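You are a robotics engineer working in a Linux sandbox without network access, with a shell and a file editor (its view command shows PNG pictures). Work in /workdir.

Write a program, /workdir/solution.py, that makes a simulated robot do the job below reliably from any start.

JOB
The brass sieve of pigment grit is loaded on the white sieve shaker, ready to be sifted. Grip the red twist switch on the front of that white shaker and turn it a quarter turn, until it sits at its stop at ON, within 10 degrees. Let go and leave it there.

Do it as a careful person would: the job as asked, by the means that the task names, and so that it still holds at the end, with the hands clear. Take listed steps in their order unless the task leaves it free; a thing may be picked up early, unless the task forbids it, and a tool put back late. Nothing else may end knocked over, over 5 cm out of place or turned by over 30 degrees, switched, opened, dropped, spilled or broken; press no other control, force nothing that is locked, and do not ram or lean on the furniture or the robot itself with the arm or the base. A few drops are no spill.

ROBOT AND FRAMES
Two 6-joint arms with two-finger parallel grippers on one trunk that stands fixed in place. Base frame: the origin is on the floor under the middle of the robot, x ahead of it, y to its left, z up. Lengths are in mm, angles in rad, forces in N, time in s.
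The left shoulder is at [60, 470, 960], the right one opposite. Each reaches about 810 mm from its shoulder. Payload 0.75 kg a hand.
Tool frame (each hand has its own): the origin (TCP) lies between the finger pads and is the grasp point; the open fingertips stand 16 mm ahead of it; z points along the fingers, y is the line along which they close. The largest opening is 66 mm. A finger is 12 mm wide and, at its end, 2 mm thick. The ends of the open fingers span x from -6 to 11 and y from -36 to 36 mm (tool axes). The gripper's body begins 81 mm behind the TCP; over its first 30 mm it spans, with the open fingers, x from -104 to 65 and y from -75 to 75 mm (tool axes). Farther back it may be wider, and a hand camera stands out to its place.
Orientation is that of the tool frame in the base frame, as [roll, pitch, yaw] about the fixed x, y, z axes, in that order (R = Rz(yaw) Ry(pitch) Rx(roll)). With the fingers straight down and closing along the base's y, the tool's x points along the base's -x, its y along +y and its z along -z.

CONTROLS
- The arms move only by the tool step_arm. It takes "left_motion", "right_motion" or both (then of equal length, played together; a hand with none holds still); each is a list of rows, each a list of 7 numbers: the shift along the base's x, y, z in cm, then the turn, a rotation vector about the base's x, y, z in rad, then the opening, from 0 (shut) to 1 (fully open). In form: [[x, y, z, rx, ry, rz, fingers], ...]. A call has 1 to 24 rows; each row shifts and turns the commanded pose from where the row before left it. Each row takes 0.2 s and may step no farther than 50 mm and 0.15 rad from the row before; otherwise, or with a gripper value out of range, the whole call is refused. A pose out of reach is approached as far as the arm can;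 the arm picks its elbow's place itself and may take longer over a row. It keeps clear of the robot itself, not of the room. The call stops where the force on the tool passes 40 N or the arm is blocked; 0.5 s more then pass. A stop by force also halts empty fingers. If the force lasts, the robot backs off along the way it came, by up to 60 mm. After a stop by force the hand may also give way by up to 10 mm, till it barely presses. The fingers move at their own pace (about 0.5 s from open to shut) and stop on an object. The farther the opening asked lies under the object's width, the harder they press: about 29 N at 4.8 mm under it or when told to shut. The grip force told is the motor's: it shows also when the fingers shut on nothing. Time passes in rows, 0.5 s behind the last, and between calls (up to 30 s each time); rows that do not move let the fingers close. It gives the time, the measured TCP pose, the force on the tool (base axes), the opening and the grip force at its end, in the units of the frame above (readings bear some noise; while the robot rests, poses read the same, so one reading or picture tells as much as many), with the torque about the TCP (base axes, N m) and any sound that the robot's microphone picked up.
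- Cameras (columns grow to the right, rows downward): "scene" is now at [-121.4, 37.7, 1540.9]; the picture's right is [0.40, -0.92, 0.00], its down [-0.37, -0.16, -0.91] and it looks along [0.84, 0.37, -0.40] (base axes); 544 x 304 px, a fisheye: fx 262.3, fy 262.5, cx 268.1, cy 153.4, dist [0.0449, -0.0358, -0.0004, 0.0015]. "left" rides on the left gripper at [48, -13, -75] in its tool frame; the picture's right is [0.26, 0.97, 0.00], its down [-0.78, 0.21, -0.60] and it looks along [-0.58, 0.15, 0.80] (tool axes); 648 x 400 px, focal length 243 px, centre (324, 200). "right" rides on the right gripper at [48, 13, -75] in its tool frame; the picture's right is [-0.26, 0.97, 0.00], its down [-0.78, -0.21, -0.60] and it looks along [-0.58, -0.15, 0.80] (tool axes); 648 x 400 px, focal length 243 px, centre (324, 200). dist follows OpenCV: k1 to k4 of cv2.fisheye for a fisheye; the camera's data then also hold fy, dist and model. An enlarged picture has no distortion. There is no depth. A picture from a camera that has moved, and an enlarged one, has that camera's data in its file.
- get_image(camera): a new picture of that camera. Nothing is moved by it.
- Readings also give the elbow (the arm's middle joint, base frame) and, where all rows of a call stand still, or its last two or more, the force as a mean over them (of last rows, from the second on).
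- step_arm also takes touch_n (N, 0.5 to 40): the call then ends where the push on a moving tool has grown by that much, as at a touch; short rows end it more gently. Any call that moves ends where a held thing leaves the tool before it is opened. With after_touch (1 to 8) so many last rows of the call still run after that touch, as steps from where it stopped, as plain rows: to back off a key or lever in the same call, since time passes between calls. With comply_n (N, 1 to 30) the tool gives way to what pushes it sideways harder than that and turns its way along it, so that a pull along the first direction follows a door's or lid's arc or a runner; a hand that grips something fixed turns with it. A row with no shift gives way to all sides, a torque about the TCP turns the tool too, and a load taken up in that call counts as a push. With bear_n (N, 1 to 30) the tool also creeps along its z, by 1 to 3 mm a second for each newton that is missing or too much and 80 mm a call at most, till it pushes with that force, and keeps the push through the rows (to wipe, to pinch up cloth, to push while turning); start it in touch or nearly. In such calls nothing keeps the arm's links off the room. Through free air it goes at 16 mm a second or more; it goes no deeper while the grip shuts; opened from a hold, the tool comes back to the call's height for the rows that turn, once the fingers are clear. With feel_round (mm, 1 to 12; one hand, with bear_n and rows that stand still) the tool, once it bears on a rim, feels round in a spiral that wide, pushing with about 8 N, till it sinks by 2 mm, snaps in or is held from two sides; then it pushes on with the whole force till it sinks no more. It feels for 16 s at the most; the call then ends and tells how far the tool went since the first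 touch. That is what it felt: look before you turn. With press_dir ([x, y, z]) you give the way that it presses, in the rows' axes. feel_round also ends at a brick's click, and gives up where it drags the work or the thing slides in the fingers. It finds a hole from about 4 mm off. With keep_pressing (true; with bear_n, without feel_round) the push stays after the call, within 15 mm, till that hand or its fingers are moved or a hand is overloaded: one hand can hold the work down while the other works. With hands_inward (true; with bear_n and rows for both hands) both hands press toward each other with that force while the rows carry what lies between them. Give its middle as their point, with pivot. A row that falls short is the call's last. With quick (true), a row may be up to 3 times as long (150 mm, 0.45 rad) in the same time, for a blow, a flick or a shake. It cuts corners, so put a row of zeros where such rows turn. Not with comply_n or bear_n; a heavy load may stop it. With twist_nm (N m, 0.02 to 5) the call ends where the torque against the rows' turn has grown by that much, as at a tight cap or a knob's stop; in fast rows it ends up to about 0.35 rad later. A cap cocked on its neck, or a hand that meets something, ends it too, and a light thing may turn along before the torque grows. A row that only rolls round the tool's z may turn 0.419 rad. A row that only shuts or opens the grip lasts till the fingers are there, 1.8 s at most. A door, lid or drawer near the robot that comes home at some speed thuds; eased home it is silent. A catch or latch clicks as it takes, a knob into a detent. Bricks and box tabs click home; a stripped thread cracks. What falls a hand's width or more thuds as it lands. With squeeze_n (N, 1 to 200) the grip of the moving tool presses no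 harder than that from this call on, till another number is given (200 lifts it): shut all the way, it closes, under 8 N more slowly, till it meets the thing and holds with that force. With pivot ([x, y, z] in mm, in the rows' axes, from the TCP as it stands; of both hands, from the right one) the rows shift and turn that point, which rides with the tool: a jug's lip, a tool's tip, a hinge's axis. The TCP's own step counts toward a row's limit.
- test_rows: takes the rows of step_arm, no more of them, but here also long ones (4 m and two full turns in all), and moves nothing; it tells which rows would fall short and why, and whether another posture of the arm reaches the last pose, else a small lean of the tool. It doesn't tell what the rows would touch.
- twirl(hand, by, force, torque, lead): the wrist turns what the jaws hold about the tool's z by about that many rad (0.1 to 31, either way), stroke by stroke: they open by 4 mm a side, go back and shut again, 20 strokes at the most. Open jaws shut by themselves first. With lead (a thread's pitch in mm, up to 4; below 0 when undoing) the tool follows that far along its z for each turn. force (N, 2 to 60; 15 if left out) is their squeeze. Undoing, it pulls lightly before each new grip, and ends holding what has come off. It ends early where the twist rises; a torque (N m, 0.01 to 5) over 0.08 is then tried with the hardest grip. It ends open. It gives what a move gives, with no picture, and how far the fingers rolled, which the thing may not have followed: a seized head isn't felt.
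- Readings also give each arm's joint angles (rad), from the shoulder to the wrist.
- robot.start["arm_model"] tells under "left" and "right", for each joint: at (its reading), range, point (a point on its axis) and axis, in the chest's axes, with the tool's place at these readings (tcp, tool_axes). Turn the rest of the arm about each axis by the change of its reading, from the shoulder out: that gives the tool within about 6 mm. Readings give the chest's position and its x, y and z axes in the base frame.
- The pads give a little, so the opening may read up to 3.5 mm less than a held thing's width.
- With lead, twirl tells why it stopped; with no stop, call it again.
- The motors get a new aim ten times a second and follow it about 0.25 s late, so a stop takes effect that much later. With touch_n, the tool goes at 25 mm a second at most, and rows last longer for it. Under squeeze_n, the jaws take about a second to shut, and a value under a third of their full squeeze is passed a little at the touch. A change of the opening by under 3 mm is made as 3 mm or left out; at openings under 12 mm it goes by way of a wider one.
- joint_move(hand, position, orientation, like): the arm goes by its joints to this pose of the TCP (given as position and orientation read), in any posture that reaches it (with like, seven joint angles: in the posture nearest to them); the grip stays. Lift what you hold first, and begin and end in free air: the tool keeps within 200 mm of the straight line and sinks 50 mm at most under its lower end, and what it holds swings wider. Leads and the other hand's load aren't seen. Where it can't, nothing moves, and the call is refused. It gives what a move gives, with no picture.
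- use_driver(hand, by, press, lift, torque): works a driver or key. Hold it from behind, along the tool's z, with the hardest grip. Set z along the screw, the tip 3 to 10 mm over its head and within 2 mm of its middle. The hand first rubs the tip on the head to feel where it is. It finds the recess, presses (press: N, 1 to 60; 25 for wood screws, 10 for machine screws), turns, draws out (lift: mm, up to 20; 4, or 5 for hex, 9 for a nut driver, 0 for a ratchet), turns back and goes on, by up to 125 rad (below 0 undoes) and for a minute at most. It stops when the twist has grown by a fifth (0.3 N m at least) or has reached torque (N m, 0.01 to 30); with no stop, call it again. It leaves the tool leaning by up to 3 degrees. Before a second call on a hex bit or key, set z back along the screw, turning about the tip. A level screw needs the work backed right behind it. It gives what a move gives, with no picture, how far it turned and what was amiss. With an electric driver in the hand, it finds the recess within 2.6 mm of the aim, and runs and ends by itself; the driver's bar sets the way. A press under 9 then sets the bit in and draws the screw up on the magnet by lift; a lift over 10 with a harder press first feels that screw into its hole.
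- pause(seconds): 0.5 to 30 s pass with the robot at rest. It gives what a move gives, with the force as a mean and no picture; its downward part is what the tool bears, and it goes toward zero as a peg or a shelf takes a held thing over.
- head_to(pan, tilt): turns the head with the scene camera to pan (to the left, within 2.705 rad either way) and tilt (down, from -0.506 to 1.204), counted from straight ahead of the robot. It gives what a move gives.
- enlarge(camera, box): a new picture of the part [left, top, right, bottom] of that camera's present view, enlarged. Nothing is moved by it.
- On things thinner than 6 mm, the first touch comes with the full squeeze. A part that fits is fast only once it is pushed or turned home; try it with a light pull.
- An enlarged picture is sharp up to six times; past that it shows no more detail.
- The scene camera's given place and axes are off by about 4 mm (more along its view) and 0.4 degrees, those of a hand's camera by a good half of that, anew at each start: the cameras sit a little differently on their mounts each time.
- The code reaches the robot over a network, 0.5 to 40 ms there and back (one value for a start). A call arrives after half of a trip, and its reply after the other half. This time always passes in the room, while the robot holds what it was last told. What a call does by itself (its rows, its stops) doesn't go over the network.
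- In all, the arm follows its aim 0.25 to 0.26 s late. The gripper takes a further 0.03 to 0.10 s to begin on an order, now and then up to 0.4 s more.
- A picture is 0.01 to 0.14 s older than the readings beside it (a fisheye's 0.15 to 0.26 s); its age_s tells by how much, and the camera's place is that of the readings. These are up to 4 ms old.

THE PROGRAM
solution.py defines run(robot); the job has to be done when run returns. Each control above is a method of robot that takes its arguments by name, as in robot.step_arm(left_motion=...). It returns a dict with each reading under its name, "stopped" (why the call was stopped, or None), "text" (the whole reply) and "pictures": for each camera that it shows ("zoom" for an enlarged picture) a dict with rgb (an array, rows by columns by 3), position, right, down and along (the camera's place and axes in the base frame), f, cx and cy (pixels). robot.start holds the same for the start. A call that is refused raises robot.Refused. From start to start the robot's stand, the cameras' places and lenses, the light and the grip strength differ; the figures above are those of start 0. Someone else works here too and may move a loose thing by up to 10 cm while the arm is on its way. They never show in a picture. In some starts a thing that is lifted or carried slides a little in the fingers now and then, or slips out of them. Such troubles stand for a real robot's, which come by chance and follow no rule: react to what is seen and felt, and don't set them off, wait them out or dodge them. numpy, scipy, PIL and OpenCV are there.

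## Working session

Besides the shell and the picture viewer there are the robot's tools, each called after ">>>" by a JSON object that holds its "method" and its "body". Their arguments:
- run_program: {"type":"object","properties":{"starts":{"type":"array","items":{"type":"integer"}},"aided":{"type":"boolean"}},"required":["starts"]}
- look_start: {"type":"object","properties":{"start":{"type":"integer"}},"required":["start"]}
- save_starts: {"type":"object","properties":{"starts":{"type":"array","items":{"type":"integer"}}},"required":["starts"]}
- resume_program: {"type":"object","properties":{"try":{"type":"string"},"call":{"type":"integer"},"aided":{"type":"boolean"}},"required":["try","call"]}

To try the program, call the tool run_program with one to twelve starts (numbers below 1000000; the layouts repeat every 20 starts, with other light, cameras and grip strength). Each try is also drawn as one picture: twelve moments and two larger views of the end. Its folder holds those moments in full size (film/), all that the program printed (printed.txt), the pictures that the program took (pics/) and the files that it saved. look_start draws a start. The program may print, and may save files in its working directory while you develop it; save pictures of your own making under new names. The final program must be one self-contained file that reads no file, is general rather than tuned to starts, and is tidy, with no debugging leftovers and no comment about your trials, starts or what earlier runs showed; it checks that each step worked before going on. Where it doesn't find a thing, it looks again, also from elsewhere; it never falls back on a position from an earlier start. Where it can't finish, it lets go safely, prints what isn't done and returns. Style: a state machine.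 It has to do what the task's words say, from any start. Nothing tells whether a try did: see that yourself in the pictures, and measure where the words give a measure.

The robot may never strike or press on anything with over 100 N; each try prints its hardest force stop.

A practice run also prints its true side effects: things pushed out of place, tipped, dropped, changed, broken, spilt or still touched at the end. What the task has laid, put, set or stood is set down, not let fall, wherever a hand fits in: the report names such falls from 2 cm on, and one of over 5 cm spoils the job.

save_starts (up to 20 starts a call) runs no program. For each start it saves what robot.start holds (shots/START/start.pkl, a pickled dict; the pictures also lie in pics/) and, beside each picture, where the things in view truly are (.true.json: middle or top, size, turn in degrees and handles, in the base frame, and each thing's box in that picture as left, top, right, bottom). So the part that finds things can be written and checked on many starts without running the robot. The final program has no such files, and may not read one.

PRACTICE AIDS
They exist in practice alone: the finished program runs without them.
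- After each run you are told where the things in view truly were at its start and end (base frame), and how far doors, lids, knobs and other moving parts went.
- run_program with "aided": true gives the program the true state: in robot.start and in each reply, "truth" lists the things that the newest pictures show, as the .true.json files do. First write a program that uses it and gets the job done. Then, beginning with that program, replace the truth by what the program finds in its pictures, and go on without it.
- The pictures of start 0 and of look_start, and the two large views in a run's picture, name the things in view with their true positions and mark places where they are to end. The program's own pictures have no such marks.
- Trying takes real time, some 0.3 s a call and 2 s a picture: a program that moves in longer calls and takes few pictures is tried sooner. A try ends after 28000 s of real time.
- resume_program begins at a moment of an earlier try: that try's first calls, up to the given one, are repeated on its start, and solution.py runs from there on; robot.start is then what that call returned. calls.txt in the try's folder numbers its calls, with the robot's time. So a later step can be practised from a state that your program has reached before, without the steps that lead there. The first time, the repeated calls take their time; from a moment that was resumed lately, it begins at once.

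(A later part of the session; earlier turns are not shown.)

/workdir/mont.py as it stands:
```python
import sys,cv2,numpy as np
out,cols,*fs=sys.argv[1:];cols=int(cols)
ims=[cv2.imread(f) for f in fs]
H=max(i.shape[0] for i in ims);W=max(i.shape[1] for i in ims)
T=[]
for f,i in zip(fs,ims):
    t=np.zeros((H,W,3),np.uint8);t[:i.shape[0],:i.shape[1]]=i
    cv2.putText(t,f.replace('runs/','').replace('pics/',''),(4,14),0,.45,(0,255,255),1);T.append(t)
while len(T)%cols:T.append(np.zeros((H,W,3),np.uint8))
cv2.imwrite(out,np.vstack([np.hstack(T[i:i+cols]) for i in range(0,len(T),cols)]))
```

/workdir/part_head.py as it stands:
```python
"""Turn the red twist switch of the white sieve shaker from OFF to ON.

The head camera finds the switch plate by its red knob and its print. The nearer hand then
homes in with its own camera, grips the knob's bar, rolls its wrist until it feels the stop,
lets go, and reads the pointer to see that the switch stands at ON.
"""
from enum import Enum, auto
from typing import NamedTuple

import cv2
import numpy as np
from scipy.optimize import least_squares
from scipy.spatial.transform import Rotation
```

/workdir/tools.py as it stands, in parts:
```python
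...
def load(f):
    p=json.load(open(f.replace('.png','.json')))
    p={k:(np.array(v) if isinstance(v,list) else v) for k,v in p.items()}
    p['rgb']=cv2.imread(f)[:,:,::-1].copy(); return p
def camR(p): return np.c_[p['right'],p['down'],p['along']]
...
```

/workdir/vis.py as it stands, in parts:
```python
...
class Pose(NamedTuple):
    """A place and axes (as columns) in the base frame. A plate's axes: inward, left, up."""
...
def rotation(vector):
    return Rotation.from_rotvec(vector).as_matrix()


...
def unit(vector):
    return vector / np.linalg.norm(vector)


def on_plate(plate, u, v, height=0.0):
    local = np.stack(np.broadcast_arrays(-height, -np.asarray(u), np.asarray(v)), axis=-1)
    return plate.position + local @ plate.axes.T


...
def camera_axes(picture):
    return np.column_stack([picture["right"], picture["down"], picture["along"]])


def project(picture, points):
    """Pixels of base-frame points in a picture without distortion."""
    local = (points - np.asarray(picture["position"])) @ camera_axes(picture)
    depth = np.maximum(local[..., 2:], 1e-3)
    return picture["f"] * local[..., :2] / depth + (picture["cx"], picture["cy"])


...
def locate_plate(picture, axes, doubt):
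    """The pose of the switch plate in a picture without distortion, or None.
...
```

```bash
cd /workdir; ls runs/011_start4/pics/ | grep png; python mont.py m.png 3 $(ls runs/011_start4/pics/*zoom*.png); python mont.py m2.png 2 $(ls runs/011_start4/pics/*right*.png | tail -5) $(ls runs/011_start4/pics/*left*.png | tail -1)
```

```text
040_left.png
041_zoom.png
042_right.png
044_left.png
045_zoom.png
046_right.png
049_left.png
050_zoom.png
051_right.png
053_left.png
054_zoom.png
055_right.png
057_left.png
058_zoom.png
059_right.png
```

View /workdir/m.png

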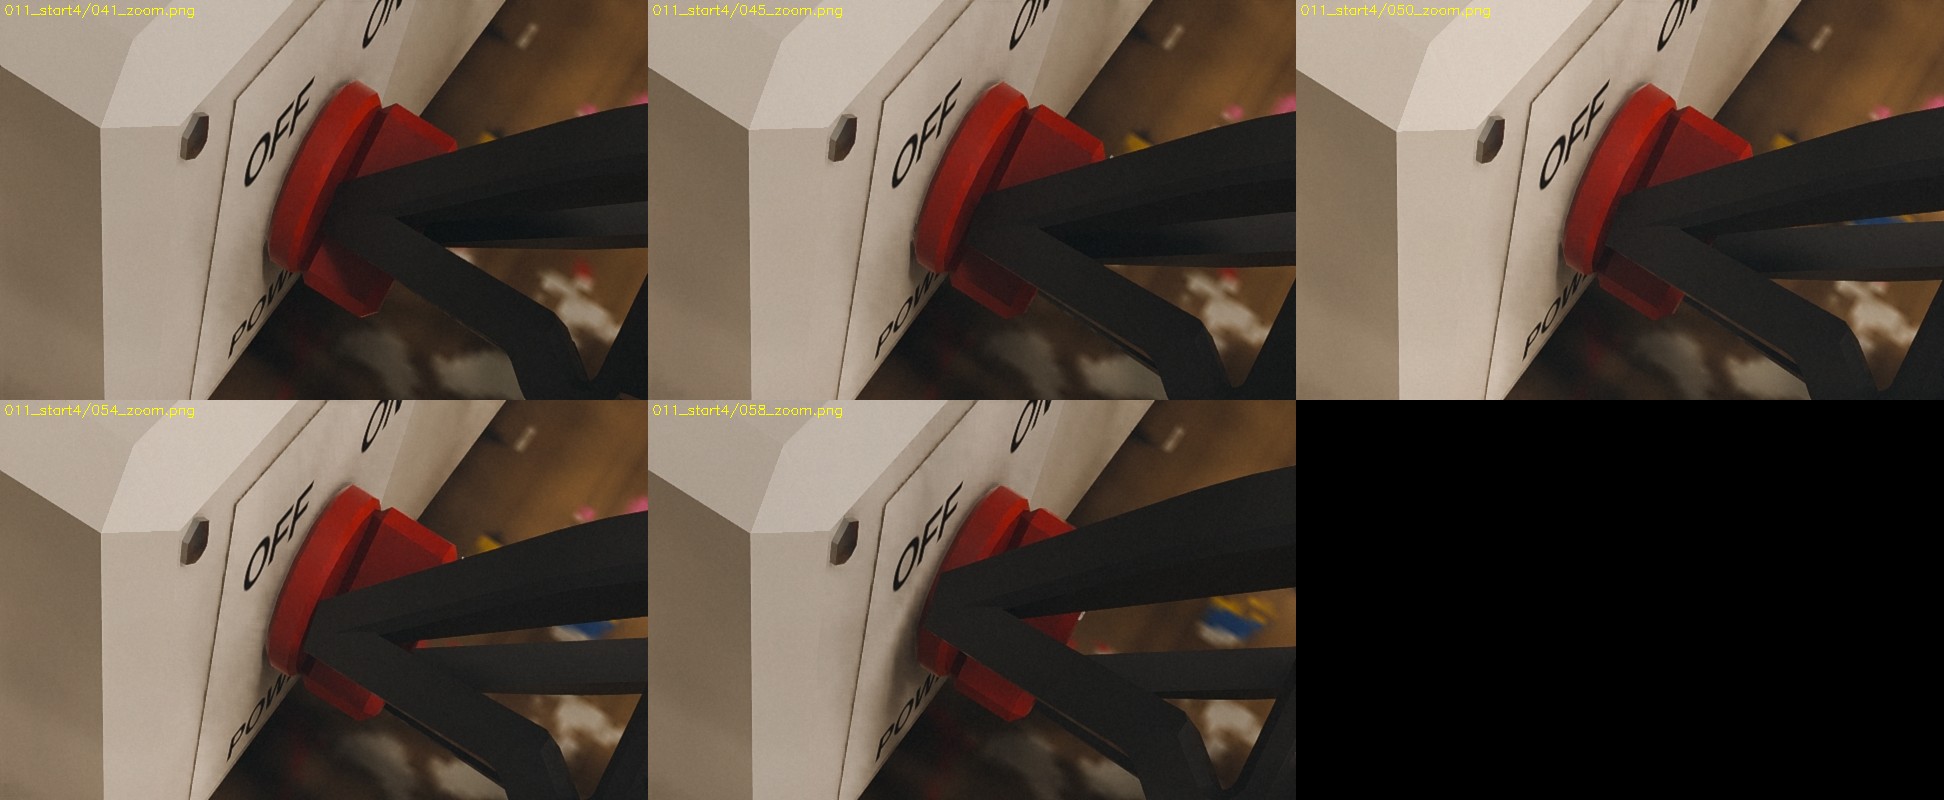

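View /workdir/m2.png

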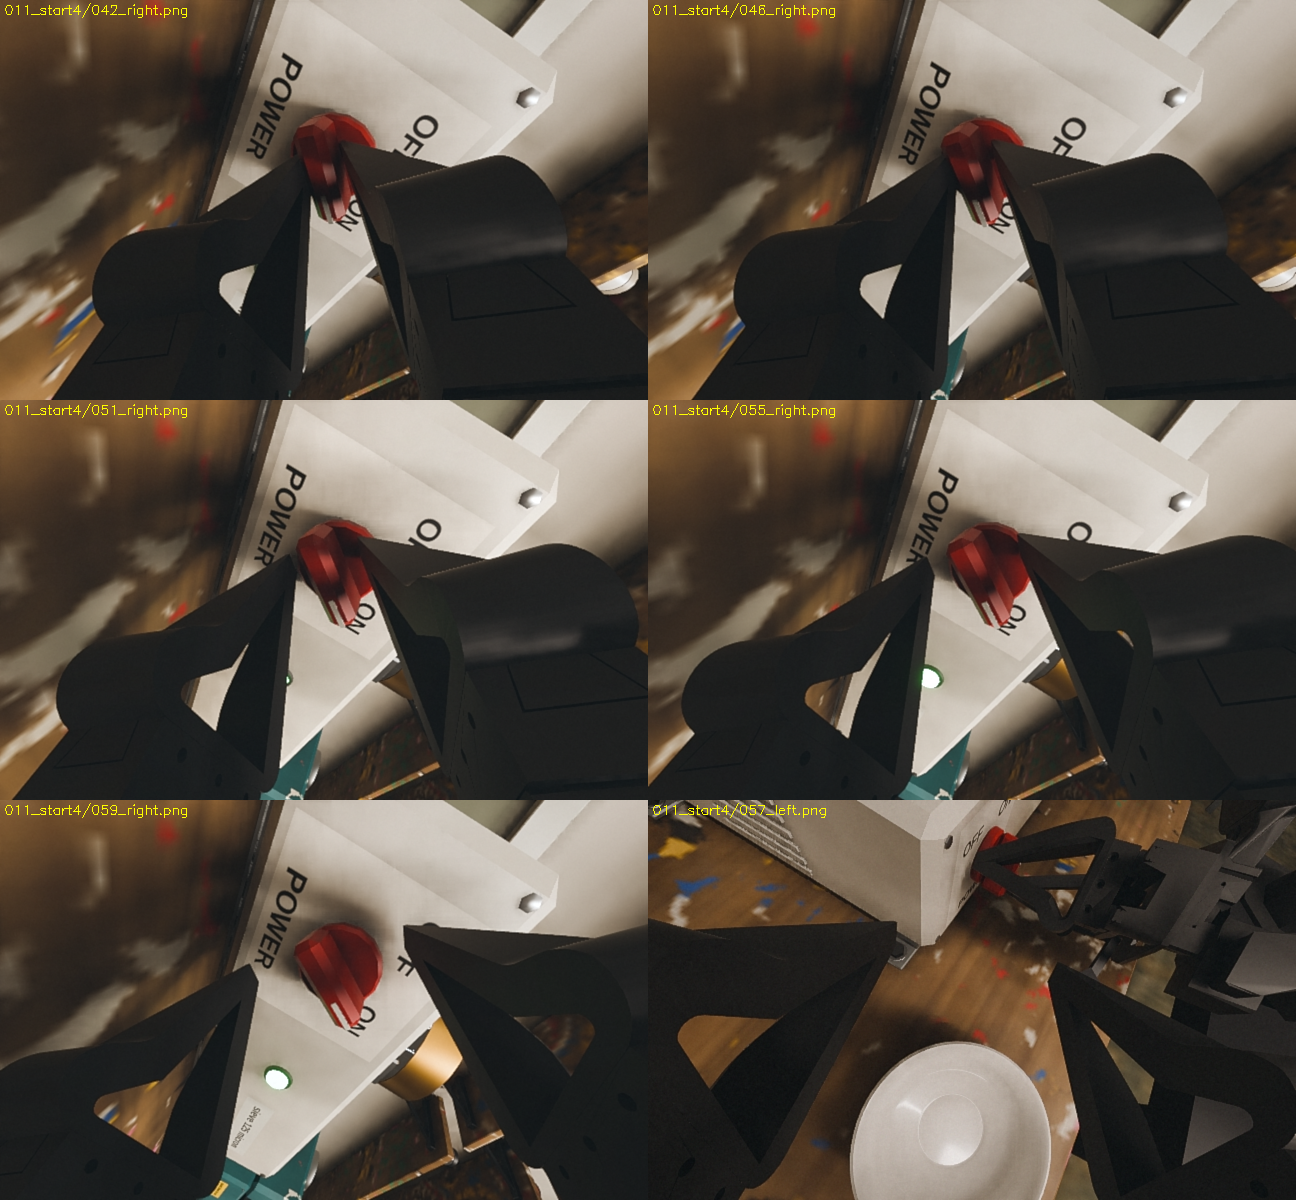

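```bash
cd /workdir; cat tools.py; cat part_head.py part_vision.py > vis.py; cat runs/011_start4/pics/059_right.json; echo; python - <<'EOF'
import json
t=json.load(open('shots/4/pics/000_scene.true.json')) if False else None
import glob
f=glob.glob('shots/4/**/*.true.json',recursive=True); print(f)
for x in json.load(open(f[0])) if isinstance(json.load(open(f[0])),list) else [json.load(open(f[0]))]:
    print(x)
EOF
```

```text
import json,cv2,numpy as np
from scipy.spatial.transform import Rotation as Ro
np.set_printoptions(precision=2,suppress=True,linewidth=170)
def load(f):
    p=json.load(open(f.replace('.png','.json')))
    p={k:(np.array(v) if isinstance(v,list) else v) for k,v in p.items()}
    p['rgb']=cv2.imread(f)[:,:,::-1].copy(); return p
def camR(p): return np.c_[p['right'],p['down'],p['along']]
def proj(p,X):
    c=(np.asarray(X,float)-p['position'])@camR(p)
    return np.stack([p['cx']+p['f']*c[...,0]/c[...,2],p['cy']+p['f']*c[...,1]/c[...,2]],-1)
def rect(p,o,s=5,U=(-60,130),V=(-65,60),x=0):
    u,v=np.meshgrid(np.arange(U[0],U[1],1/s),np.arange(V[1],V[0],-1/s))
    X=np.stack([0*u+o[0]+x,o[1]-u,o[2]+v],-1)
    m=proj(p,X).astype(np.float32)
    return cv2.remap(p['rgb'],m[...,0],m[...,1],cv2.INTER_CUBIC)
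{"position": [439.0, -3.1, 968.9], "right": [0.256, 0.3999, 0.88], "down": [-0.5008, -0.7239, 0.4745], "along": [0.8269, -0.5623, 0.0149], "f": 242.8, "cx": 324.0, "cy": 200.0, "age_s": 0.074}
['shots/4/pics/000_scene.true.json', 'shots/4/pics/000_right.true.json', 'shots/4/pics/000_left.true.json']
{'time_s': 0.0, 'things': [{'name': 'sieve shaker power switch', 'centre': [528.0, -50.0, 966.0], 'handles': [[518.0, -50.0, 966.0]], 'moves': 'turns', 'axis': [1.0, 0.0, 0.0], 'pivot': [540.0, -50.0, 966.0], 'now': 0.0, 'shut_open': [0.0, 90.0], 'box': [342, 171, 351, 185]}, {'name': 'weighing dish', 'centre': [450.0, 130.0, 923.0], 'size': [120.0, 117.0, 46.0], 'yaw': 90.0, 'tilt': 0, 'foot_top_z': [900.0, 946.0], 'box': [266, 179, 304, 207]}, {'name': 'kitchen scale', 'centre': [530.0, 330.0, 909.0], 'size': [170.0, 220.0, 18.0], 'yaw': -90.0, 'tilt': 0, 'foot_top_z': [900.0, 918.0], 'box': [202, 153, 263, 196]}, {'name': 'pigment sieve', 'centre': [690.0, -150.0, 1077.0], 'size': [144.0, 140.0, 75.0], 'yaw': 90.0, 'tilt': 0, 'foot_top_z': [1040.0, 1115.0], 'box': [357, 108, 402, 146]}, {'name': 'sieve shaker deck', 'centre': [690.0, -150.0, 1035.0], 'moves': 'slides', 'axis': [0.0, -1.0, 0.0], 'now': 0.0, 'shut_open': [-12.0, 12.0], 'box': [346, 118, 405, 160]}]}
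```

```bash
cd /workdir; cat > t_depth.py <<'EOF'
from tools import *
from vis import *
p=load('runs/011_start4/pics/059_right.png')
ax=rotation(np.radians([2.7,-.3,-.8]))
pl=locate_plate(p,ax,np.radians([5,5,5])); print(pl)
if pl is None: pl=Pose(np.array([547.6,-51.5,968.5]),ax)
# tool from the camera
Rc=np.array([[-0.26,0.97,0],[-0.78,-0.21,-0.6],[-0.58,-0.15,0.8]]).T
U,_,Vt=np.linalg.svd(Rc); Rc=U@Vt
Rt=camR(p)@Rc.T; tcp=p['position']-Rt@np.array([48,13,-75.])
print(tcp,Rt)
S=4
im=cv2.resize(p['rgb'],None,fx=S,fy=S,interpolation=cv2.INTER_CUBIC)[:,:,::-1].copy()
def dr(X,c,closed=True):
    q=(project(p,X)+.5)*S-.5
    cv2.polylines(im,[np.round(q).astype(np.int32)],closed,c,1)
t=np.linspace(0,2*np.pi,60)
for h,c in ((0,(255,255,0)),(10,(0,255,0))):
    dr(on_plate(pl,20*np.cos(t),20*np.sin(t),h),c)
a=np.radians(77.7-45)
uv=np.array([[-6,-18],[6,-18],[6,18],[-6,18]])@np.array([[np.cos(a),-np.sin(a)],[np.sin(a),np.cos(a)]])
dr(on_plate(pl,uv[:,0],uv[:,1],30),(255,0,255))
for y in (-33,33):
    X=np.array([tcp+Rt@[x,y,16] for x in (-6,0,6,11)])
    dr(X,(0,255,255),False)
    for q in (project(p,X)+.5)*S-.5: cv2.circle(im,tuple(np.round(q).astype(int)),3,(0,255,255))
    print(y,(X-pl.position)@pl.axes)
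cv2.imwrite('m.png',im[300:1200,800:2000])
EOF
python t_depth.py
```

```text
Pose(position=array([547.5 , -53.07, 969.18]), axes=array([[ 1.  ,  0.01, -0.01],
       [-0.01,  1.  , -0.05],
       [ 0.01,  0.05,  1.  ]]))
[515.69 -50.17 967.55] [[-0.16  0.23  0.96]
 [ 0.78  0.62 -0.02]
 [-0.6   0.75 -0.27]]
-33 [[-22.76 -24.17 -25.9 ]
 [-23.78 -19.66 -29.73]
 [-24.8  -15.16 -33.55]
 [-25.65 -11.4  -36.74]]
33 [[ -8.17  19.36  21.51]
 [ -9.18  23.87  17.68]
 [-10.2   28.37  13.86]
 [-11.05  32.13  10.67]]
```

View /workdir/m.png

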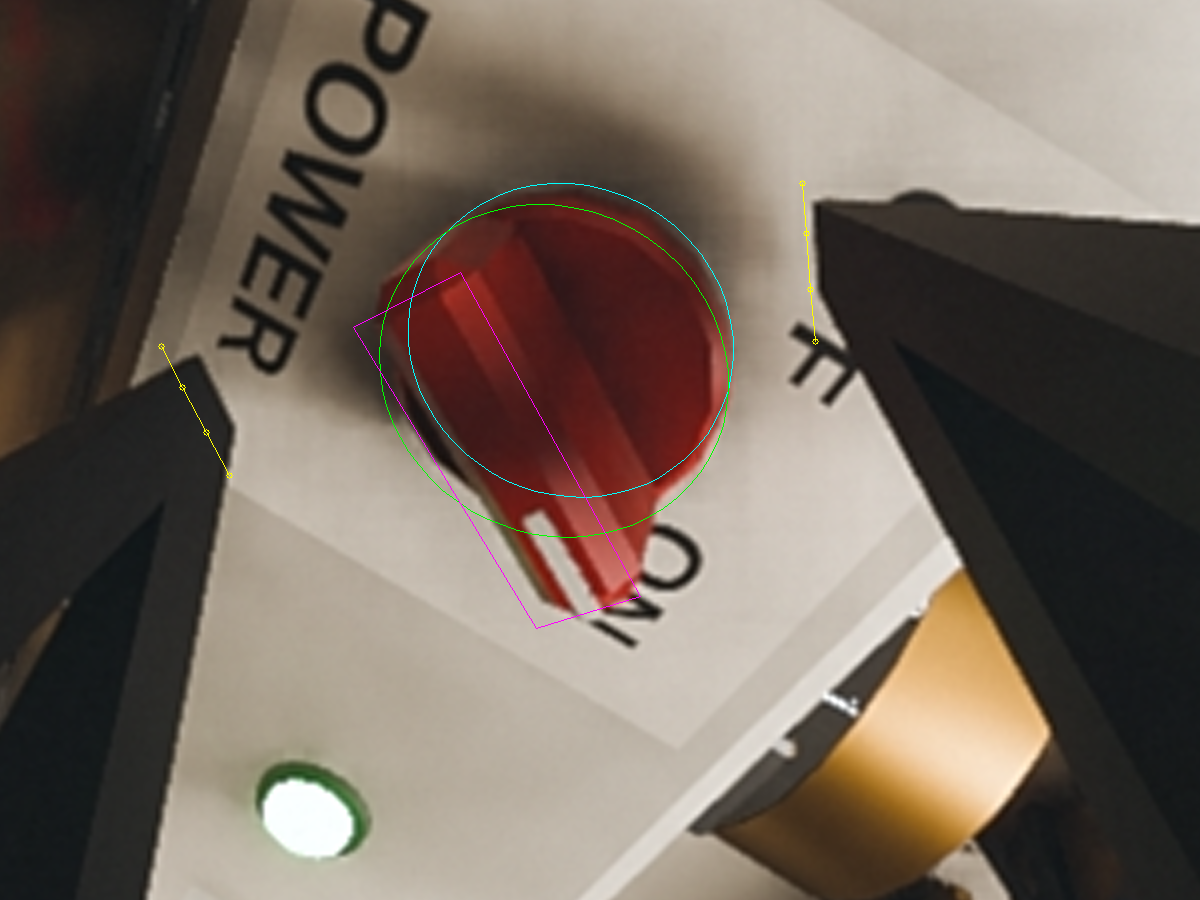

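```bash
cd /workdir; cat > t_fing.py <<'EOF'
import pickle
from tools import *
from vis import *
tiles=[]
for s in range(20):
    st=pickle.load(open(f'shots/{s}/start.pkl','rb'))
    for h in ('left','right'):
        p=st['pictures'][h]
        R=Rotation.from_euler('xyz',st[h+'_orientation']).as_matrix(); t=np.array(st[h+'_position'])
        print(s,h,R.T@(np.array(p['position'])-t),R.T@np.array(p['along']),p['f'],p['cx'],p['cy'],st[h+'_finger_gap'])
        if s<6:
            S=3
            im=cv2.resize(p['rgb'],None,fx=S,fy=S,interpolation=cv2.INTER_CUBIC)[:,:,::-1].copy()
            im=(255*(im/255)**.6).astype(np.uint8)
            for y in (-33,33):
                X=np.array([t+R@[x,y,16] for x in (-6,6)])
                for q in (project(p,X)+.5)*S-.5: cv2.circle(im,tuple(np.round(q).astype(int)),3,(0,255,255))
            tiles.append(im[90*S:230*S,200*S:450*S])
cv2.imwrite('m.png',np.vstack([np.hstack(tiles[i:i+2]) for i in range(0,8,2)]))
EOF
python t_fing.py
```

```text
0 left [ 47.98 -12.48 -74.9 ] [-0.58  0.15  0.8 ] 242.8 324.0 200.0 66.0
0 right [ 47.06  12.22 -75.77] [-0.58 -0.15  0.8 ] 242.8 324.0 200.0 66.0
1 left [ 47.88 -12.68 -75.  ] [-0.58  0.15  0.8 ] 242.8 324.0 200.0 66.1
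1 right [ 48.48  12.27 -76.17] [-0.58 -0.15  0.8 ] 242.8 324.0 200.0 66.1
2 left [ 47.52 -12.45 -75.22] [-0.58  0.15  0.8 ] 242.8 324.0 200.0 66.0
2 right [ 47.16  11.87 -76.3 ] [-0.58 -0.15  0.8 ] 242.8 324.0 200.0 66.0
3 left [ 47.65 -12.78 -75.2 ] [-0.58  0.15  0.8 ] 242.8 324.0 200.0 66.0
3 right [ 47.61  13.52 -75.89] [-0.58 -0.15  0.8 ] 242.8 324.0 200.0 66.0
4 left [ 47.45 -12.68 -75.2 ] [-0.58  0.15  0.8 ] 242.8 324.0 200.0 66.0
4 right [ 46.91  11.94 -76.18] [-0.58 -0.15  0.8 ] 242.8 324.0 200.0 66.0
5 left [ 47.47 -12.57 -75.37] [-0.58  0.15  0.8 ] 242.8 324.0 200.0 66.0
5 right [ 48.45  12.17 -76.17] [-0.58 -0.15  0.8 ] 242.8 324.0 200.0 66.0
6 left [ 47.65 -12.46 -74.92] [-0.58  0.15  0.8 ] 242.8 324.0 200.0 66.0
6 right [ 48.37  12.83 -75.85] [-0.58 -0.15  0.8 ] 242.8 324.0 200.0 66.0
7 left [ 47.5  -12.83 -75.14] [-0.58  0.15  0.8 ] 242.8 324.0 200.0 66.1
7 right [ 48.2   12.02 -76.24] [-0.58 -0.15  0.8 ] 242.8 324.0 200.0 66.1
8 left [ 47.54 -12.58 -75.13] [-0.58  0.15  0.8 ] 242.8 324.0 200.0 66.0
8 right [ 47.39  11.77 -75.69] [-0.58 -0.15  0.8 ] 242.8 324.0 200.0 66.0
9 left [ 48.1  -12.66 -75.04] [-0.58  0.15  0.8 ] 242.8 324.0 200.0 66.0
9 right [ 46.89  13.07 -76.45] [-0.58 -0.15  0.8 ] 242.8 324.0 200.0 66.0
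10 left [ 47.7  -12.48 -75.1 ] [-0.58  0.15  0.8 ] 242.8 324.0 200.0 66.1
10 right [ 47.56  13.   -76.06] [-0.58 -0.15  0.8 ] 242.8 324.0 200.0 66.1
11 left [ 47.68 -12.69 -75.1 ] [-0.58  0.15  0.8 ] 242.8 324.0 200.0 65.9
11 right [ 47.51  12.12 -75.78] [-0.58 -0.15  0.8 ] 242.8 324.0 200.0 65.9
12 left [ 47.76 -12.48 -75.15] [-0.58  0.15  0.8 ] 242.8 324.0 200.0 66.0
12 right [ 48.63  12.61 -76.4 ] [-0.58 -0.15  0.8 ] 242.8 324.0 200.0 66.0
13 left [ 47.58 -12.58 -75.11] [-0.58  0.15  0.8 ] 242.8 324.0 200.0 66.0
13 right [ 48.79  12.57 -76.1 ] [-0.58 -0.15  0.8 ] 242.8 324.0 200.0 66.0
14 left [ 47.48 -12.68 -75.2 ] [-0.58  0.15  0.8 ] 242.8 324.0 200.0 66.0
14 right [ 48.61  12.67 -76.39] [-0.57 -0.15  0.8 ] 242.8 324.0 200.0 66.0
15 left [ 47.36 -12.63 -75.09] [-0.58  0.15  0.8 ] 242.8 324.0 200.0 66.0
15 right [ 48.54  12.38 -76.  ] [-0.58 -0.15  0.8 ] 242.8 324.0 200.0 66.0
16 left [ 48.27 -12.72 -75.1 ] [-0.58  0.15  0.8 ] 242.8 324.0 200.0 66.0
16 right [ 47.21  13.33 -75.83] [-0.58 -0.15  0.8 ] 242.8 324.0 200.0 66.0
17 left [ 47.61 -12.37 -75.6 ] [-0.58  0.15  0.8 ] 242.8 324.0 200.0 66.0
17 right [ 46.53  12.59 -76.27] [-0.58 -0.15  0.8 ] 242.8 324.0 200.0 66.0
18 left [ 47.5  -12.53 -74.93] [-0.58  0.15  0.8 ] 242.8 324.0 200.0 66.0
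18 right [ 47.81  13.17 -76.01] [-0.58 -0.15  0.8 ] 242.8 324.0 200.0 66.0
19 left [ 47.8  -12.88 -75.05] [-0.58  0.15  0.8 ] 242.8 324.0 200.0 66.0
19 right [ 47.77  13.52 -76.39] [-0.58 -0.15  0.8 ] 242.8 324.0 200.0 66.0
```

View /workdir/m.png

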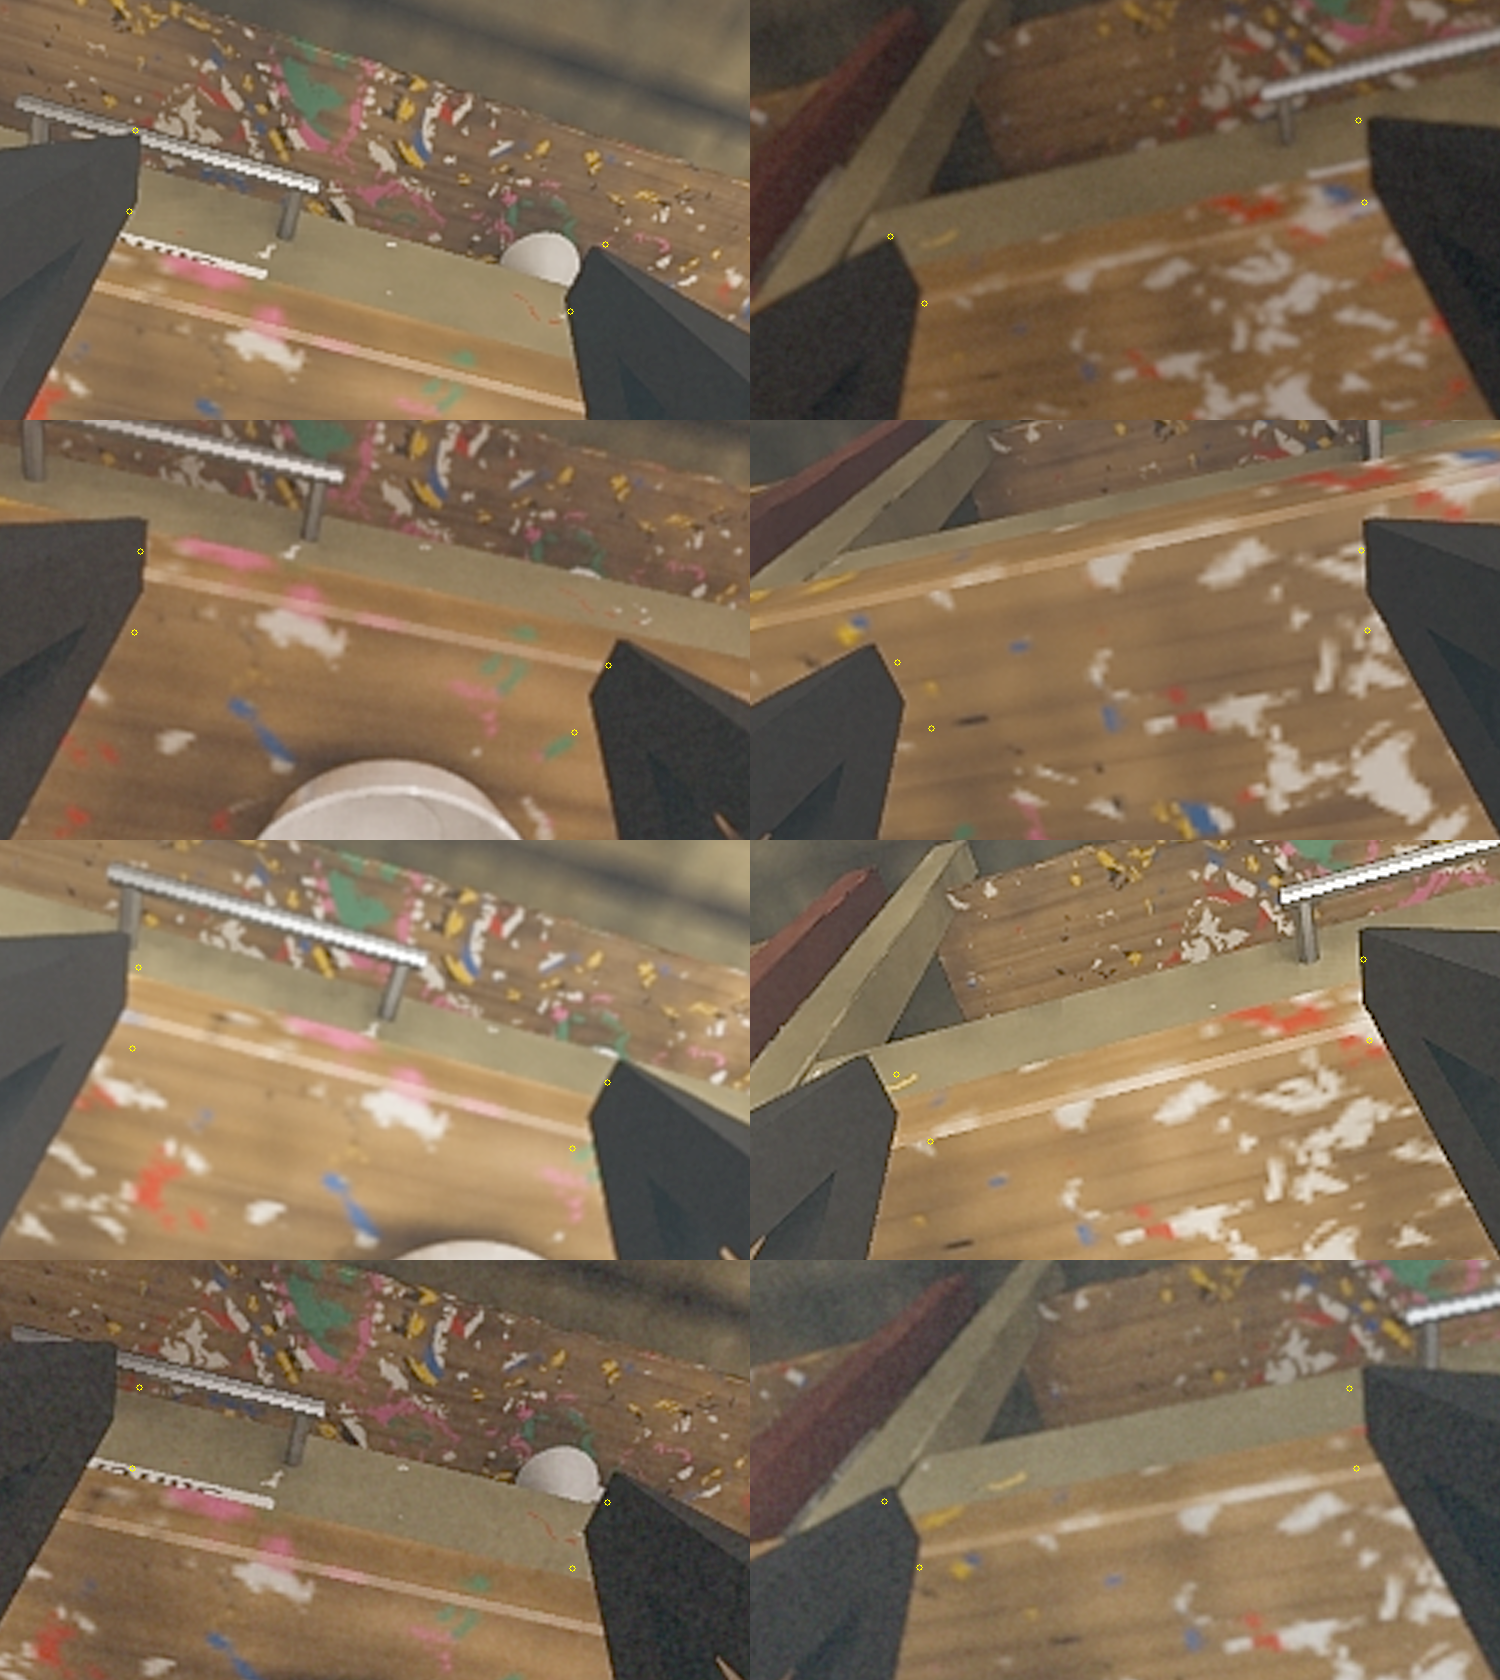

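```bash
cd /workdir; cat > t_fing2.py <<'EOF'
import pickle
from tools import *
from vis import *
from scipy.ndimage import map_coordinates
data=[]
for s in range(20):
    st=pickle.load(open(f'shots/{s}/start.pkl','rb'))
    for h in ('left','right'):
        p=dict(st['pictures'][h])
        R=Rotation.from_euler('xyz',st[h+'_orientation']).as_matrix(); t=np.array(st[h+'_position'])
        m=1 if h=='right' else -1
        A=R.T@camera_axes(p)
        q=dict(p); q['position']=R.T@(np.array(p['position'])-t); q['right'],q['down'],q['along']=A.T
        q['g']=cv2.GaussianBlur(p['rgb'][...,0].astype(np.float32),(0,0),.7)
        data.append((s,h,q))
# mean camera per hand
for h in ('left','right'):
    D=[q for s,hh,q in data if hh==h]
    print(h,np.mean([q['position'] for q in D],0),np.std([q['position'] for q in D],0),np.round(np.mean([camera_axes(q) for q in D],0).T*1000))
model=np.array([[-12,42,0],[-6,33,17],[4,33,17],[14,33,0.]])
def edges(model,n=12):
    out=[]
    for sg in (-1,1):
        M=model*(1,sg,1)
        for a,b in zip(M[:-1],M[1:]):
            t=np.linspace(.12,.88,n)[:,None]; out.append((a,b,a+(b-a)*t,M.mean(0)))
    return out
def normals(q,model,d):
    P=[];N=[]
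    for a,b,X,c in edges(model):
        pa,pb,pc=project(q,np.array([a,b,c])-d); e=unit(pb-pa); n=np.array([e[1],-e[0]])
        if n@(pa-pc)<0:n=-n
        P.append(project(q,X-d)); N.append(np.tile(n,(len(X),1)))
    return np.vstack(P),np.vstack(N)
def val(q,P): return map_coordinates(q['g'],[P[...,1],P[...,0]],order=1)
def coarse(q,model):
    best=(-9,None)
    g=np.arange(-8,8.1,1.)
    P0,N=normals(q,model,np.zeros(3))
    X=np.vstack([e[2] for e in edges(model)])
    D=np.stack(np.meshgrid(g,g,g),-1).reshape(-1,1,3)
    P=project(q,X-D)
    o,i=val(q,P+2*N),val(q,P-2*N)
    sc=np.clip((o-i)/(o+i+10),-1,.3).mean(1)
    return D[sc.argmax(),0],sc.max()
def find(q,model,d,r):
    P,N=normals(q,model,d); s=np.arange(-r,r+.01,.25)
    v=np.log(val(q,P[:,None]+s[None,:,None]*N[:,None])+20)
    v=val(q,P[:,None]+s[None,:,None]*N[:,None])
    g=np.gradient(v,axis=1); k=g.argmax(1)
    return P+s[k][:,None]*N,N
ds=[]
for it in range(4):
    if it<2: ds=[coarse(q,model)[0] for _,_,q in data]
    obs=[find(q,model,d,5 if it<2 else 2.5) for (_,_,q),d in zip(data,ds)]
    def unpack(x):
        m=model.copy(); m[0,:2]=x[:2]; m[1]=x[2:5]; m[2]=x[5:8]; m[3,0]=x[8]; m[3,1]=x[9]
        return m,x[10:].reshape(-1,3)
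    def res(x):
        m,D=unpack(x); r=[]
        for (_,_,q),d,(E,N) in zip(data,D,obs):
            P,N2=normals(q,m,d); r.append(((P-E)*N2).sum(1)/.3); 
        return np.r_[np.concatenate(r),D.mean(0)*100,D.ravel()/3]
    x0=np.r_[model[0,:2],model[1],model[2],model[3,:2],np.ravel(ds)]
    import scipy.sparse as sp
    n=len(data); S=sp.lil_matrix((n*72+3+3*n,len(x0)),dtype=int); S[:n*72,:10]=1
    for i in range(n): S[i*72:(i+1)*72,10+3*i:13+3*i]=1
    S[n*72:n*72+3,10:]=0
    for i in range(3*n): S[n*72+3+i,10+i]=1; S[n*72+i%3,10+i]=1
    o=least_squares(res,x0,loss='soft_l1',max_nfev=15)
    model,ds=unpack(o.x); print(model,np.median(abs(o.fun[:n*72]))*.3,ds.std(0))
for (s,h,q),d,r in zip(data,ds,o.fun[:n*72].reshape(n,-1)): print(s,h,d,camera_axes(q).T@d,np.median(abs(r))*.3)
pickle.dump((model,ds),open('fing.pkl','wb'))
EOF
time python t_fing2.py
```

```text
left [ 47.68 -12.61 -75.13] [0.23 0.13 0.15] [[ 256.  967.    0.]
 [-776.  206. -597.]
 [-577.  153.  802.]]
right [ 47.77  12.58 -76.1 ] [0.67 0.53 0.23] [[-256.  967.    0.]
 [-776. -205. -597.]
 [-577. -153.  802.]]
[[-17.48  47.09   0.  ]
 [ -0.38  31.03   9.8 ]
 [ 10.6   31.51  12.14]
 [ 11.85  48.     0.  ]] 0.5244380682262724 [2.1  1.63 2.39]
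[[-23.5   48.64   0.  ]
 [  1.36  30.45   7.73]
 [ 11.96  30.89  11.12]
 [ 13.02  39.82   0.  ]] 0.5023051661340272 [2.1  1.76 2.37]
[[-26.34  49.41   0.  ]
 [  3.53  29.25   4.61]
 [ 12.53  30.22   8.2 ]
 [ 13.54  36.22   0.  ]] 0.36202336209149183 [2.04 1.96 2.34]
[[-2.73 33.6   0.  ]
 [ 5.73 28.06  1.77]
 [14.33 28.72  3.79]
 [14.38 33.19  0.  ]] 0.3128107705306247 [1.94 2.32 2.22]
0 left [ 4.73  1.85 -4.27] [ 3.01 -0.74 -5.87] 0.4377859260600544
0 right [ 2.6  -2.37  0.12] [-2.96 -1.6  -1.05] 0.41138380852660195
1 left [-0.53  1.49 -2.25] [ 1.3   2.06 -1.28] 0.263582858125156
1 right [-1.87 -1.39  2.11] [-0.86  0.47  2.99] 0.25115853180209147
2 left [-1.2   2.48  0.5 ] [2.09 1.15 1.47] 0.21098575025755192
2 right [-1.95 -0.61  2.2 ] [-0.09  0.32  2.98] 0.2850416847686809
3 left [-2.43  3.8   1.16] [3.05 1.97 2.91] 0.26353956191612316
3 right [ 1.16 -3.44 -1.55] [-3.62  0.73 -1.39] 0.3606194722254764
4 left [-1.49  1.   -0.11] [0.58 1.43 0.92] 0.4741660337528517
4 right [ 2.35 -1.88 -2.96] [-2.42  0.33 -3.44] 0.2673182028334941
5 left [0.65 1.69 1.04] [ 1.79 -0.78  0.72] 0.19545321574369284
5 right [-1.64 -0.98 -0.37] [-0.52  1.7   0.8 ] 0.28501053703521395
6 left [ 1.15  3.32 -3.1 ] [ 3.51  1.64 -2.64] 0.6339353083074305
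6 right [-1.25 -1.82  4.1 ] [-1.44 -1.1   4.29] 0.38307385638313807
7 left [-1.49  1.22  3.21] [ 0.8  -0.51  3.63] 0.3172902277710226
7 right [ 2.13  1.46 -1.9 ] [ 0.87 -0.82 -2.97] 0.27998894002326213
8 left [-2.45  3.09  2.47] [2.36 1.06 3.88] 0.27560671312578755
8 right [-2.32 -0.6   0.03] [0.01 1.9  1.46] 0.2741824999243775
9 left [2.17 3.72 0.21] [ 4.15 -1.04 -0.52] 0.5212055203927171
9 right [ 0.22 -1.59 -0.73] [-1.6   0.59 -0.47] 0.3496659074538265
10 left [ 0.61  3.02 -1.77] [ 3.07  1.2  -1.31] 0.4281773051752476
10 right [-1.82 -2.23  0.53] [-1.69  1.55  1.82] 0.35312069732158086
11 left [ 1.63  4.49 -1.83] [ 4.76  0.74 -1.72] 0.2986166857979481
11 right [-4.09  0.04  4.2 ] [1.08 0.65 5.72] 0.47541462708819004
12 left [-3.23  1.69  4.36] [0.82 0.25 5.62] 0.2943824023369386
12 right [-1.79 -4.16  2.5 ] [-3.56  0.76  3.67] 0.2663685878601045
13 left [ 1.34  2.52 -3.13] [ 2.78  1.35 -2.91] 0.3009341818776223
13 right [ 0.82 -2.53 -0.04] [-2.66 -0.09 -0.12] 0.31734753098656515
14 left [-0.66  0.56  1.18] [ 0.37 -0.08  1.41] 0.30246767051336926
14 right [ 0.83 -1.33  0.4 ] [-1.5  -0.61  0.05] 0.35792932101361813
15 left [-0.41  4.57  0.68] [4.31 0.85 1.49] 0.26643716450108107
15 right [ 0.04 -0.01  0.73] [-0.02 -0.46  0.57] 0.35146996015942733
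16 left [ 0.37 -0.07 -2.99] [ 0.02  1.48 -2.62] 0.23373930475245197
16 right [ 0.59 -1.27  0.06] [-1.38 -0.23 -0.09] 0.24457034590151372
17 left [ 3.47  1.67 -2.44] [ 2.5  -0.89 -3.71] 0.3561642062189753
17 right [ 0.39 -3.07  1.44] [-3.06 -0.54  1.4 ] 0.21967210395664605
18 left [ 3.64  1.98 -4.89] [ 2.84  0.5  -5.72] 0.4282318633963923
18 right [-1.33 -2.9   0.21] [-2.46  1.5   1.38] 0.26678486670365453
19 left [0.69 2.69 0.32] [ 2.78 -0.18  0.27] 0.5664557232153205
19 right [ 0.37 -0.33  0.54] [-0.41 -0.54  0.27] 0.40435034153261623
real	2m33.083s
user	2m36.787s
sys	0m1.023s
```

```bash
cd /workdir; cat > t_fing3.py <<'EOF'
import pickle
from tools import *
from vis import *
from scipy.ndimage import map_coordinates
def px(a): return (np.array(a,float)+.5)/3-.5+(200,90)
near=px([(20,147),(140,133),(137,200),(70,330)]); far=px([(700,307),(592,247),(566,300),(587,420)])
def val(g,P): return map_coordinates(g,[P[...,1],P[...,0]],order=1)
def pts(poly,n=14):
    out=[]
    for a,b in zip(poly[:-1],poly[1:]):
        e=unit(b-a); nn=np.array([e[1],-e[0]])
        if nn@(a-poly.mean(0))<0: nn=-nn
        out.append((a+(b-a)*np.linspace(.15,.85,n)[:,None],nn))
    return out
def fit(g,poly):
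    E=pts(poly); P=np.vstack([e[0] for e in E]); N=np.vstack([np.tile(e[1],(14,1)) for e in E])
    r=np.arange(-22,22.1,1); D=np.stack(np.meshgrid(r,r),-1).reshape(-1,1,2)
    o,i=val(g,P+D+2*N),val(g,P+D-2*N); sc=np.clip((o-i)/(o+i+10),-1,.3).mean(1)
    poly=poly+D[sc.argmax(),0]
    for rr in (3.5,2.5):
        L=[]
        for X,n in pts(poly):
            s=np.arange(-rr,rr+.01,.1); v=val(g,X[:,None]+s[None,:,None]*n)
            k=(v[:,10:]-v[:,:-10]).argmax(1)+5; Q=X+s[k][:,None]*n
            l=cv2.fitLine(Q.astype(np.float32),cv2.DIST_L1,0,.01,.01).ravel(); L.append(l)
        def cross(a,b):
            t=np.linalg.solve(np.c_[a[:2],-b[:2]],b[2:]-a[2:]); return a[2:]+t[0]*a[:2]
        def foot(l,p): return l[2:]+l[:2]*(l[:2]@(p-l[2:]))
        poly=np.array([foot(L[0],poly[0]),cross(L[0],L[1]),cross(L[1],L[2]),foot(L[2],poly[3])])
    return poly,sc.max()
out=[];tiles=[]
for s in range(20):
    st=pickle.load(open(f'shots/{s}/start.pkl','rb'))
    for h in ('left','right'):
        p=st['pictures'][h]; rgb=p['rgb'] if h=='left' else p['rgb'][:,::-1]
        g=cv2.GaussianBlur(rgb[...,0].astype(np.float32),(0,0),.7)
        (a,s1),(b,s2)=fit(g,near),fit(g,far)
        out.append((s,h,a,b)); print(s,h,a[1:3].ravel(),b[1:3].ravel(),round(s1,2),round(s2,2))
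        im=cv2.resize(rgb,None,fx=2,fy=2)[:,:,::-1].copy()
        for q in (a,b): cv2.polylines(im,[np.round((q+.5)*2-.5).astype(np.int32)],False,(0,255,255))
        tiles.append(im[200:460,400:900])
cv2.imwrite('m.png',np.vstack([np.hstack(tiles[i:i+4]) for i in range(0,24,4)]))
pickle.dump(out,open('fing2d.pkl','wb'))
for h in ('left','right'):
    print(h,np.mean([np.r_[o[2],o[3]] for o in out if o[1]==h],0).ravel(),'\n',np.std([np.r_[o[2],o[3]] for o in out if o[1]==h],0).ravel())
EOF
time python t_fing3.py
```

```text
0 left [246.99 133.34 245.27 156.1 ] [394.95 169.27 387.73 190.1 ] 0.28 0.3
0 right [241.6  127.8  241.42 150.77] [400.33 167.5  390.32 185.63] 0.3 0.3
1 left [248.59 121.29 248.33 143.92] [405.66 161.96 395.43 181.8 ] 0.3 0.3
1 right [242.64 121.81 242.45 146.29] [406.36 163.12 395.63 183.5 ] 0.3 0.3
2 left [242.66 120.31 242.35 143.41] [405.82 161.68 395.12 181.57] 0.3 0.3
2 right [245.02 117.99 243.14 143.68] [408.82 159.8  397.86 181.03] 0.3 0.3
3 left [238.54 116.5  238.46 141.13] [402.25 157.93 394.51 180.87] 0.29 0.29
3 right [243.59 123.62 243.32 146.51] [399.54 163.61 390.51 183.58] 0.3 0.3
4 left [248.97 120.22 246.94 146.04] [409.64 160.8  398.81 181.37] 0.3 0.3
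4 right [245.04 123.6  242.95 147.64] [398.07 162.6  388.29 181.59] 0.3 0.3
5 left [244.93 125.99 243.18 150.86] [405.97 166.6  395.24 186.83] 0.3 0.3
5 right [246.95 120.29 244.98 145.83] [404.96 161.61 394.4  181.93] 0.3 0.3
6 left [242.97 122.04 241.24 146.89] [398.3  162.55 388.71 182.01] 0.28 0.3
6 right [241.54 126.18 241.46 149.13] [407.88 167.74 397.23 187.45] 0.3 0.27
7 left [245.95 123.05 243.95 149.28] [412.27 165.24 401.23 185.42] 0.3 0.3
7 right [254.9  129.74 252.06 154.78] [405.99 168.7  395.66 187.47] 0.3 0.3
8 left [238.67 117.02 238.36 143.05] [407.33 160.63 396.04 181.05] 0.3 0.3
8 right [247.04 116.51 244.99 142.69] [408.   157.97 397.57 178.79] 0.3 0.3
9 left [239.78 129.04 237.95 154.38] [398.72 169.88 388.34 189.63] 0.3 0.3
9 right [247.69 120.97 246.23 145.65] [404.9  160.72 394.56 180.6 ] 0.3 0.3
10 left [242.48 122.34 242.48 145.45] [400.44 163.33 390.6  183.27] 0.3 0.3
10 right [245.03 118.36 243.09 143.8 ] [406.3  158.8  395.6  179.72] 0.3 0.3
11 left [238.59 125.1  238.2  147.78] [395.87 164.55 386.48 183.  ] 0.3 0.3
11 right [246.93 115.01 245.18 142.29] [416.15 160.   404.48 181.24] 0.3 0.3
12 left [242.91 119.34 241.14 145.98] [413.16 162.55 401.41 183.91] 0.3 0.3
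12 right [235.68 120.71 235.46 146.21] [400.94 162.46 390.41 183.82] 0.3 0.3
13 left [246.01 123.29 244.21 148.04] [401.08 162.91 390.79 181.52] 0.3 0.3
13 right [242.72 127.03 241.1  151.75] [400.22 166.53 389.93 185.98] 0.3 0.3
14 left [248.61 123.36 248.33 146.91] [410.97 164.91 399.74 185.92] 0.3 0.3
14 right [245.55 128.75 245.48 150.31] [403.33 168.59 392.64 187.7 ] 0.3 0.3
15 left [235.54 120.03 235.46 144.94] [400.08 161.73 389.65 181.77] 0.3 0.3
15 right [249.76 127.03 247.91 151.32] [407.56 167.69 396.92 186.61] 0.3 0.3
16 left [253.83 125.02 252.1  147.95] [407.08 164.49 396.84 183.62] 0.3 0.3
16 right [248.68 124.41 247.1  149.06] [406.86 164.71 396.51 184.28] 0.3 0.3
17 left [246.96 129.92 245.26 153.3 ] [400.02 167.59 390.18 186.61] 0.3 0.3
17 right [239.54 120.07 239.46 144.51] [402.31 161.66 392.   182.3 ] 0.3 0.3
18 left [247.86 128.68 246.06 152.49] [397.91 165.6  388.97 184.76] 0.3 0.3
18 right [243.63 119.07 243.36 142.63] [404.48 160.62 393.69 181.42] 0.3 0.3
19 left [242.54 125.92 242.47 148.2 ] [403.28 166.44 392.68 186.32] 0.3 0.3
19 right [252.74 126.06 250.51 150.04] [409.02 166.06 398.57 186.01] 0.3 0.3
left [204.18 125.94 244.17 123.59 243.09 147.8  221.29 188.47 439.21 182.93 403.54 164.03 393.43 184.07 400.81 221.03] 
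 [4.36 5.37 4.41 4.25 4.07 3.87 4.49 4.54 5.06 3.52 5.29 2.94 4.54 2.72 4.83 3.13]
right [204.39 125.21 245.31 122.75 244.08 147.24 222.27 187.94 440.71 182.12 405.1  163.52 394.64 183.53 402.24 220.33] 
 [4.06 5.06 4.28 4.18 3.63 3.44 4.09 4.27 4.21 3.86 4.1  3.36 3.73 2.69 4.14 3.41]
real	0m3.516s
user	0m3.181s
sys	0m0.513s
```

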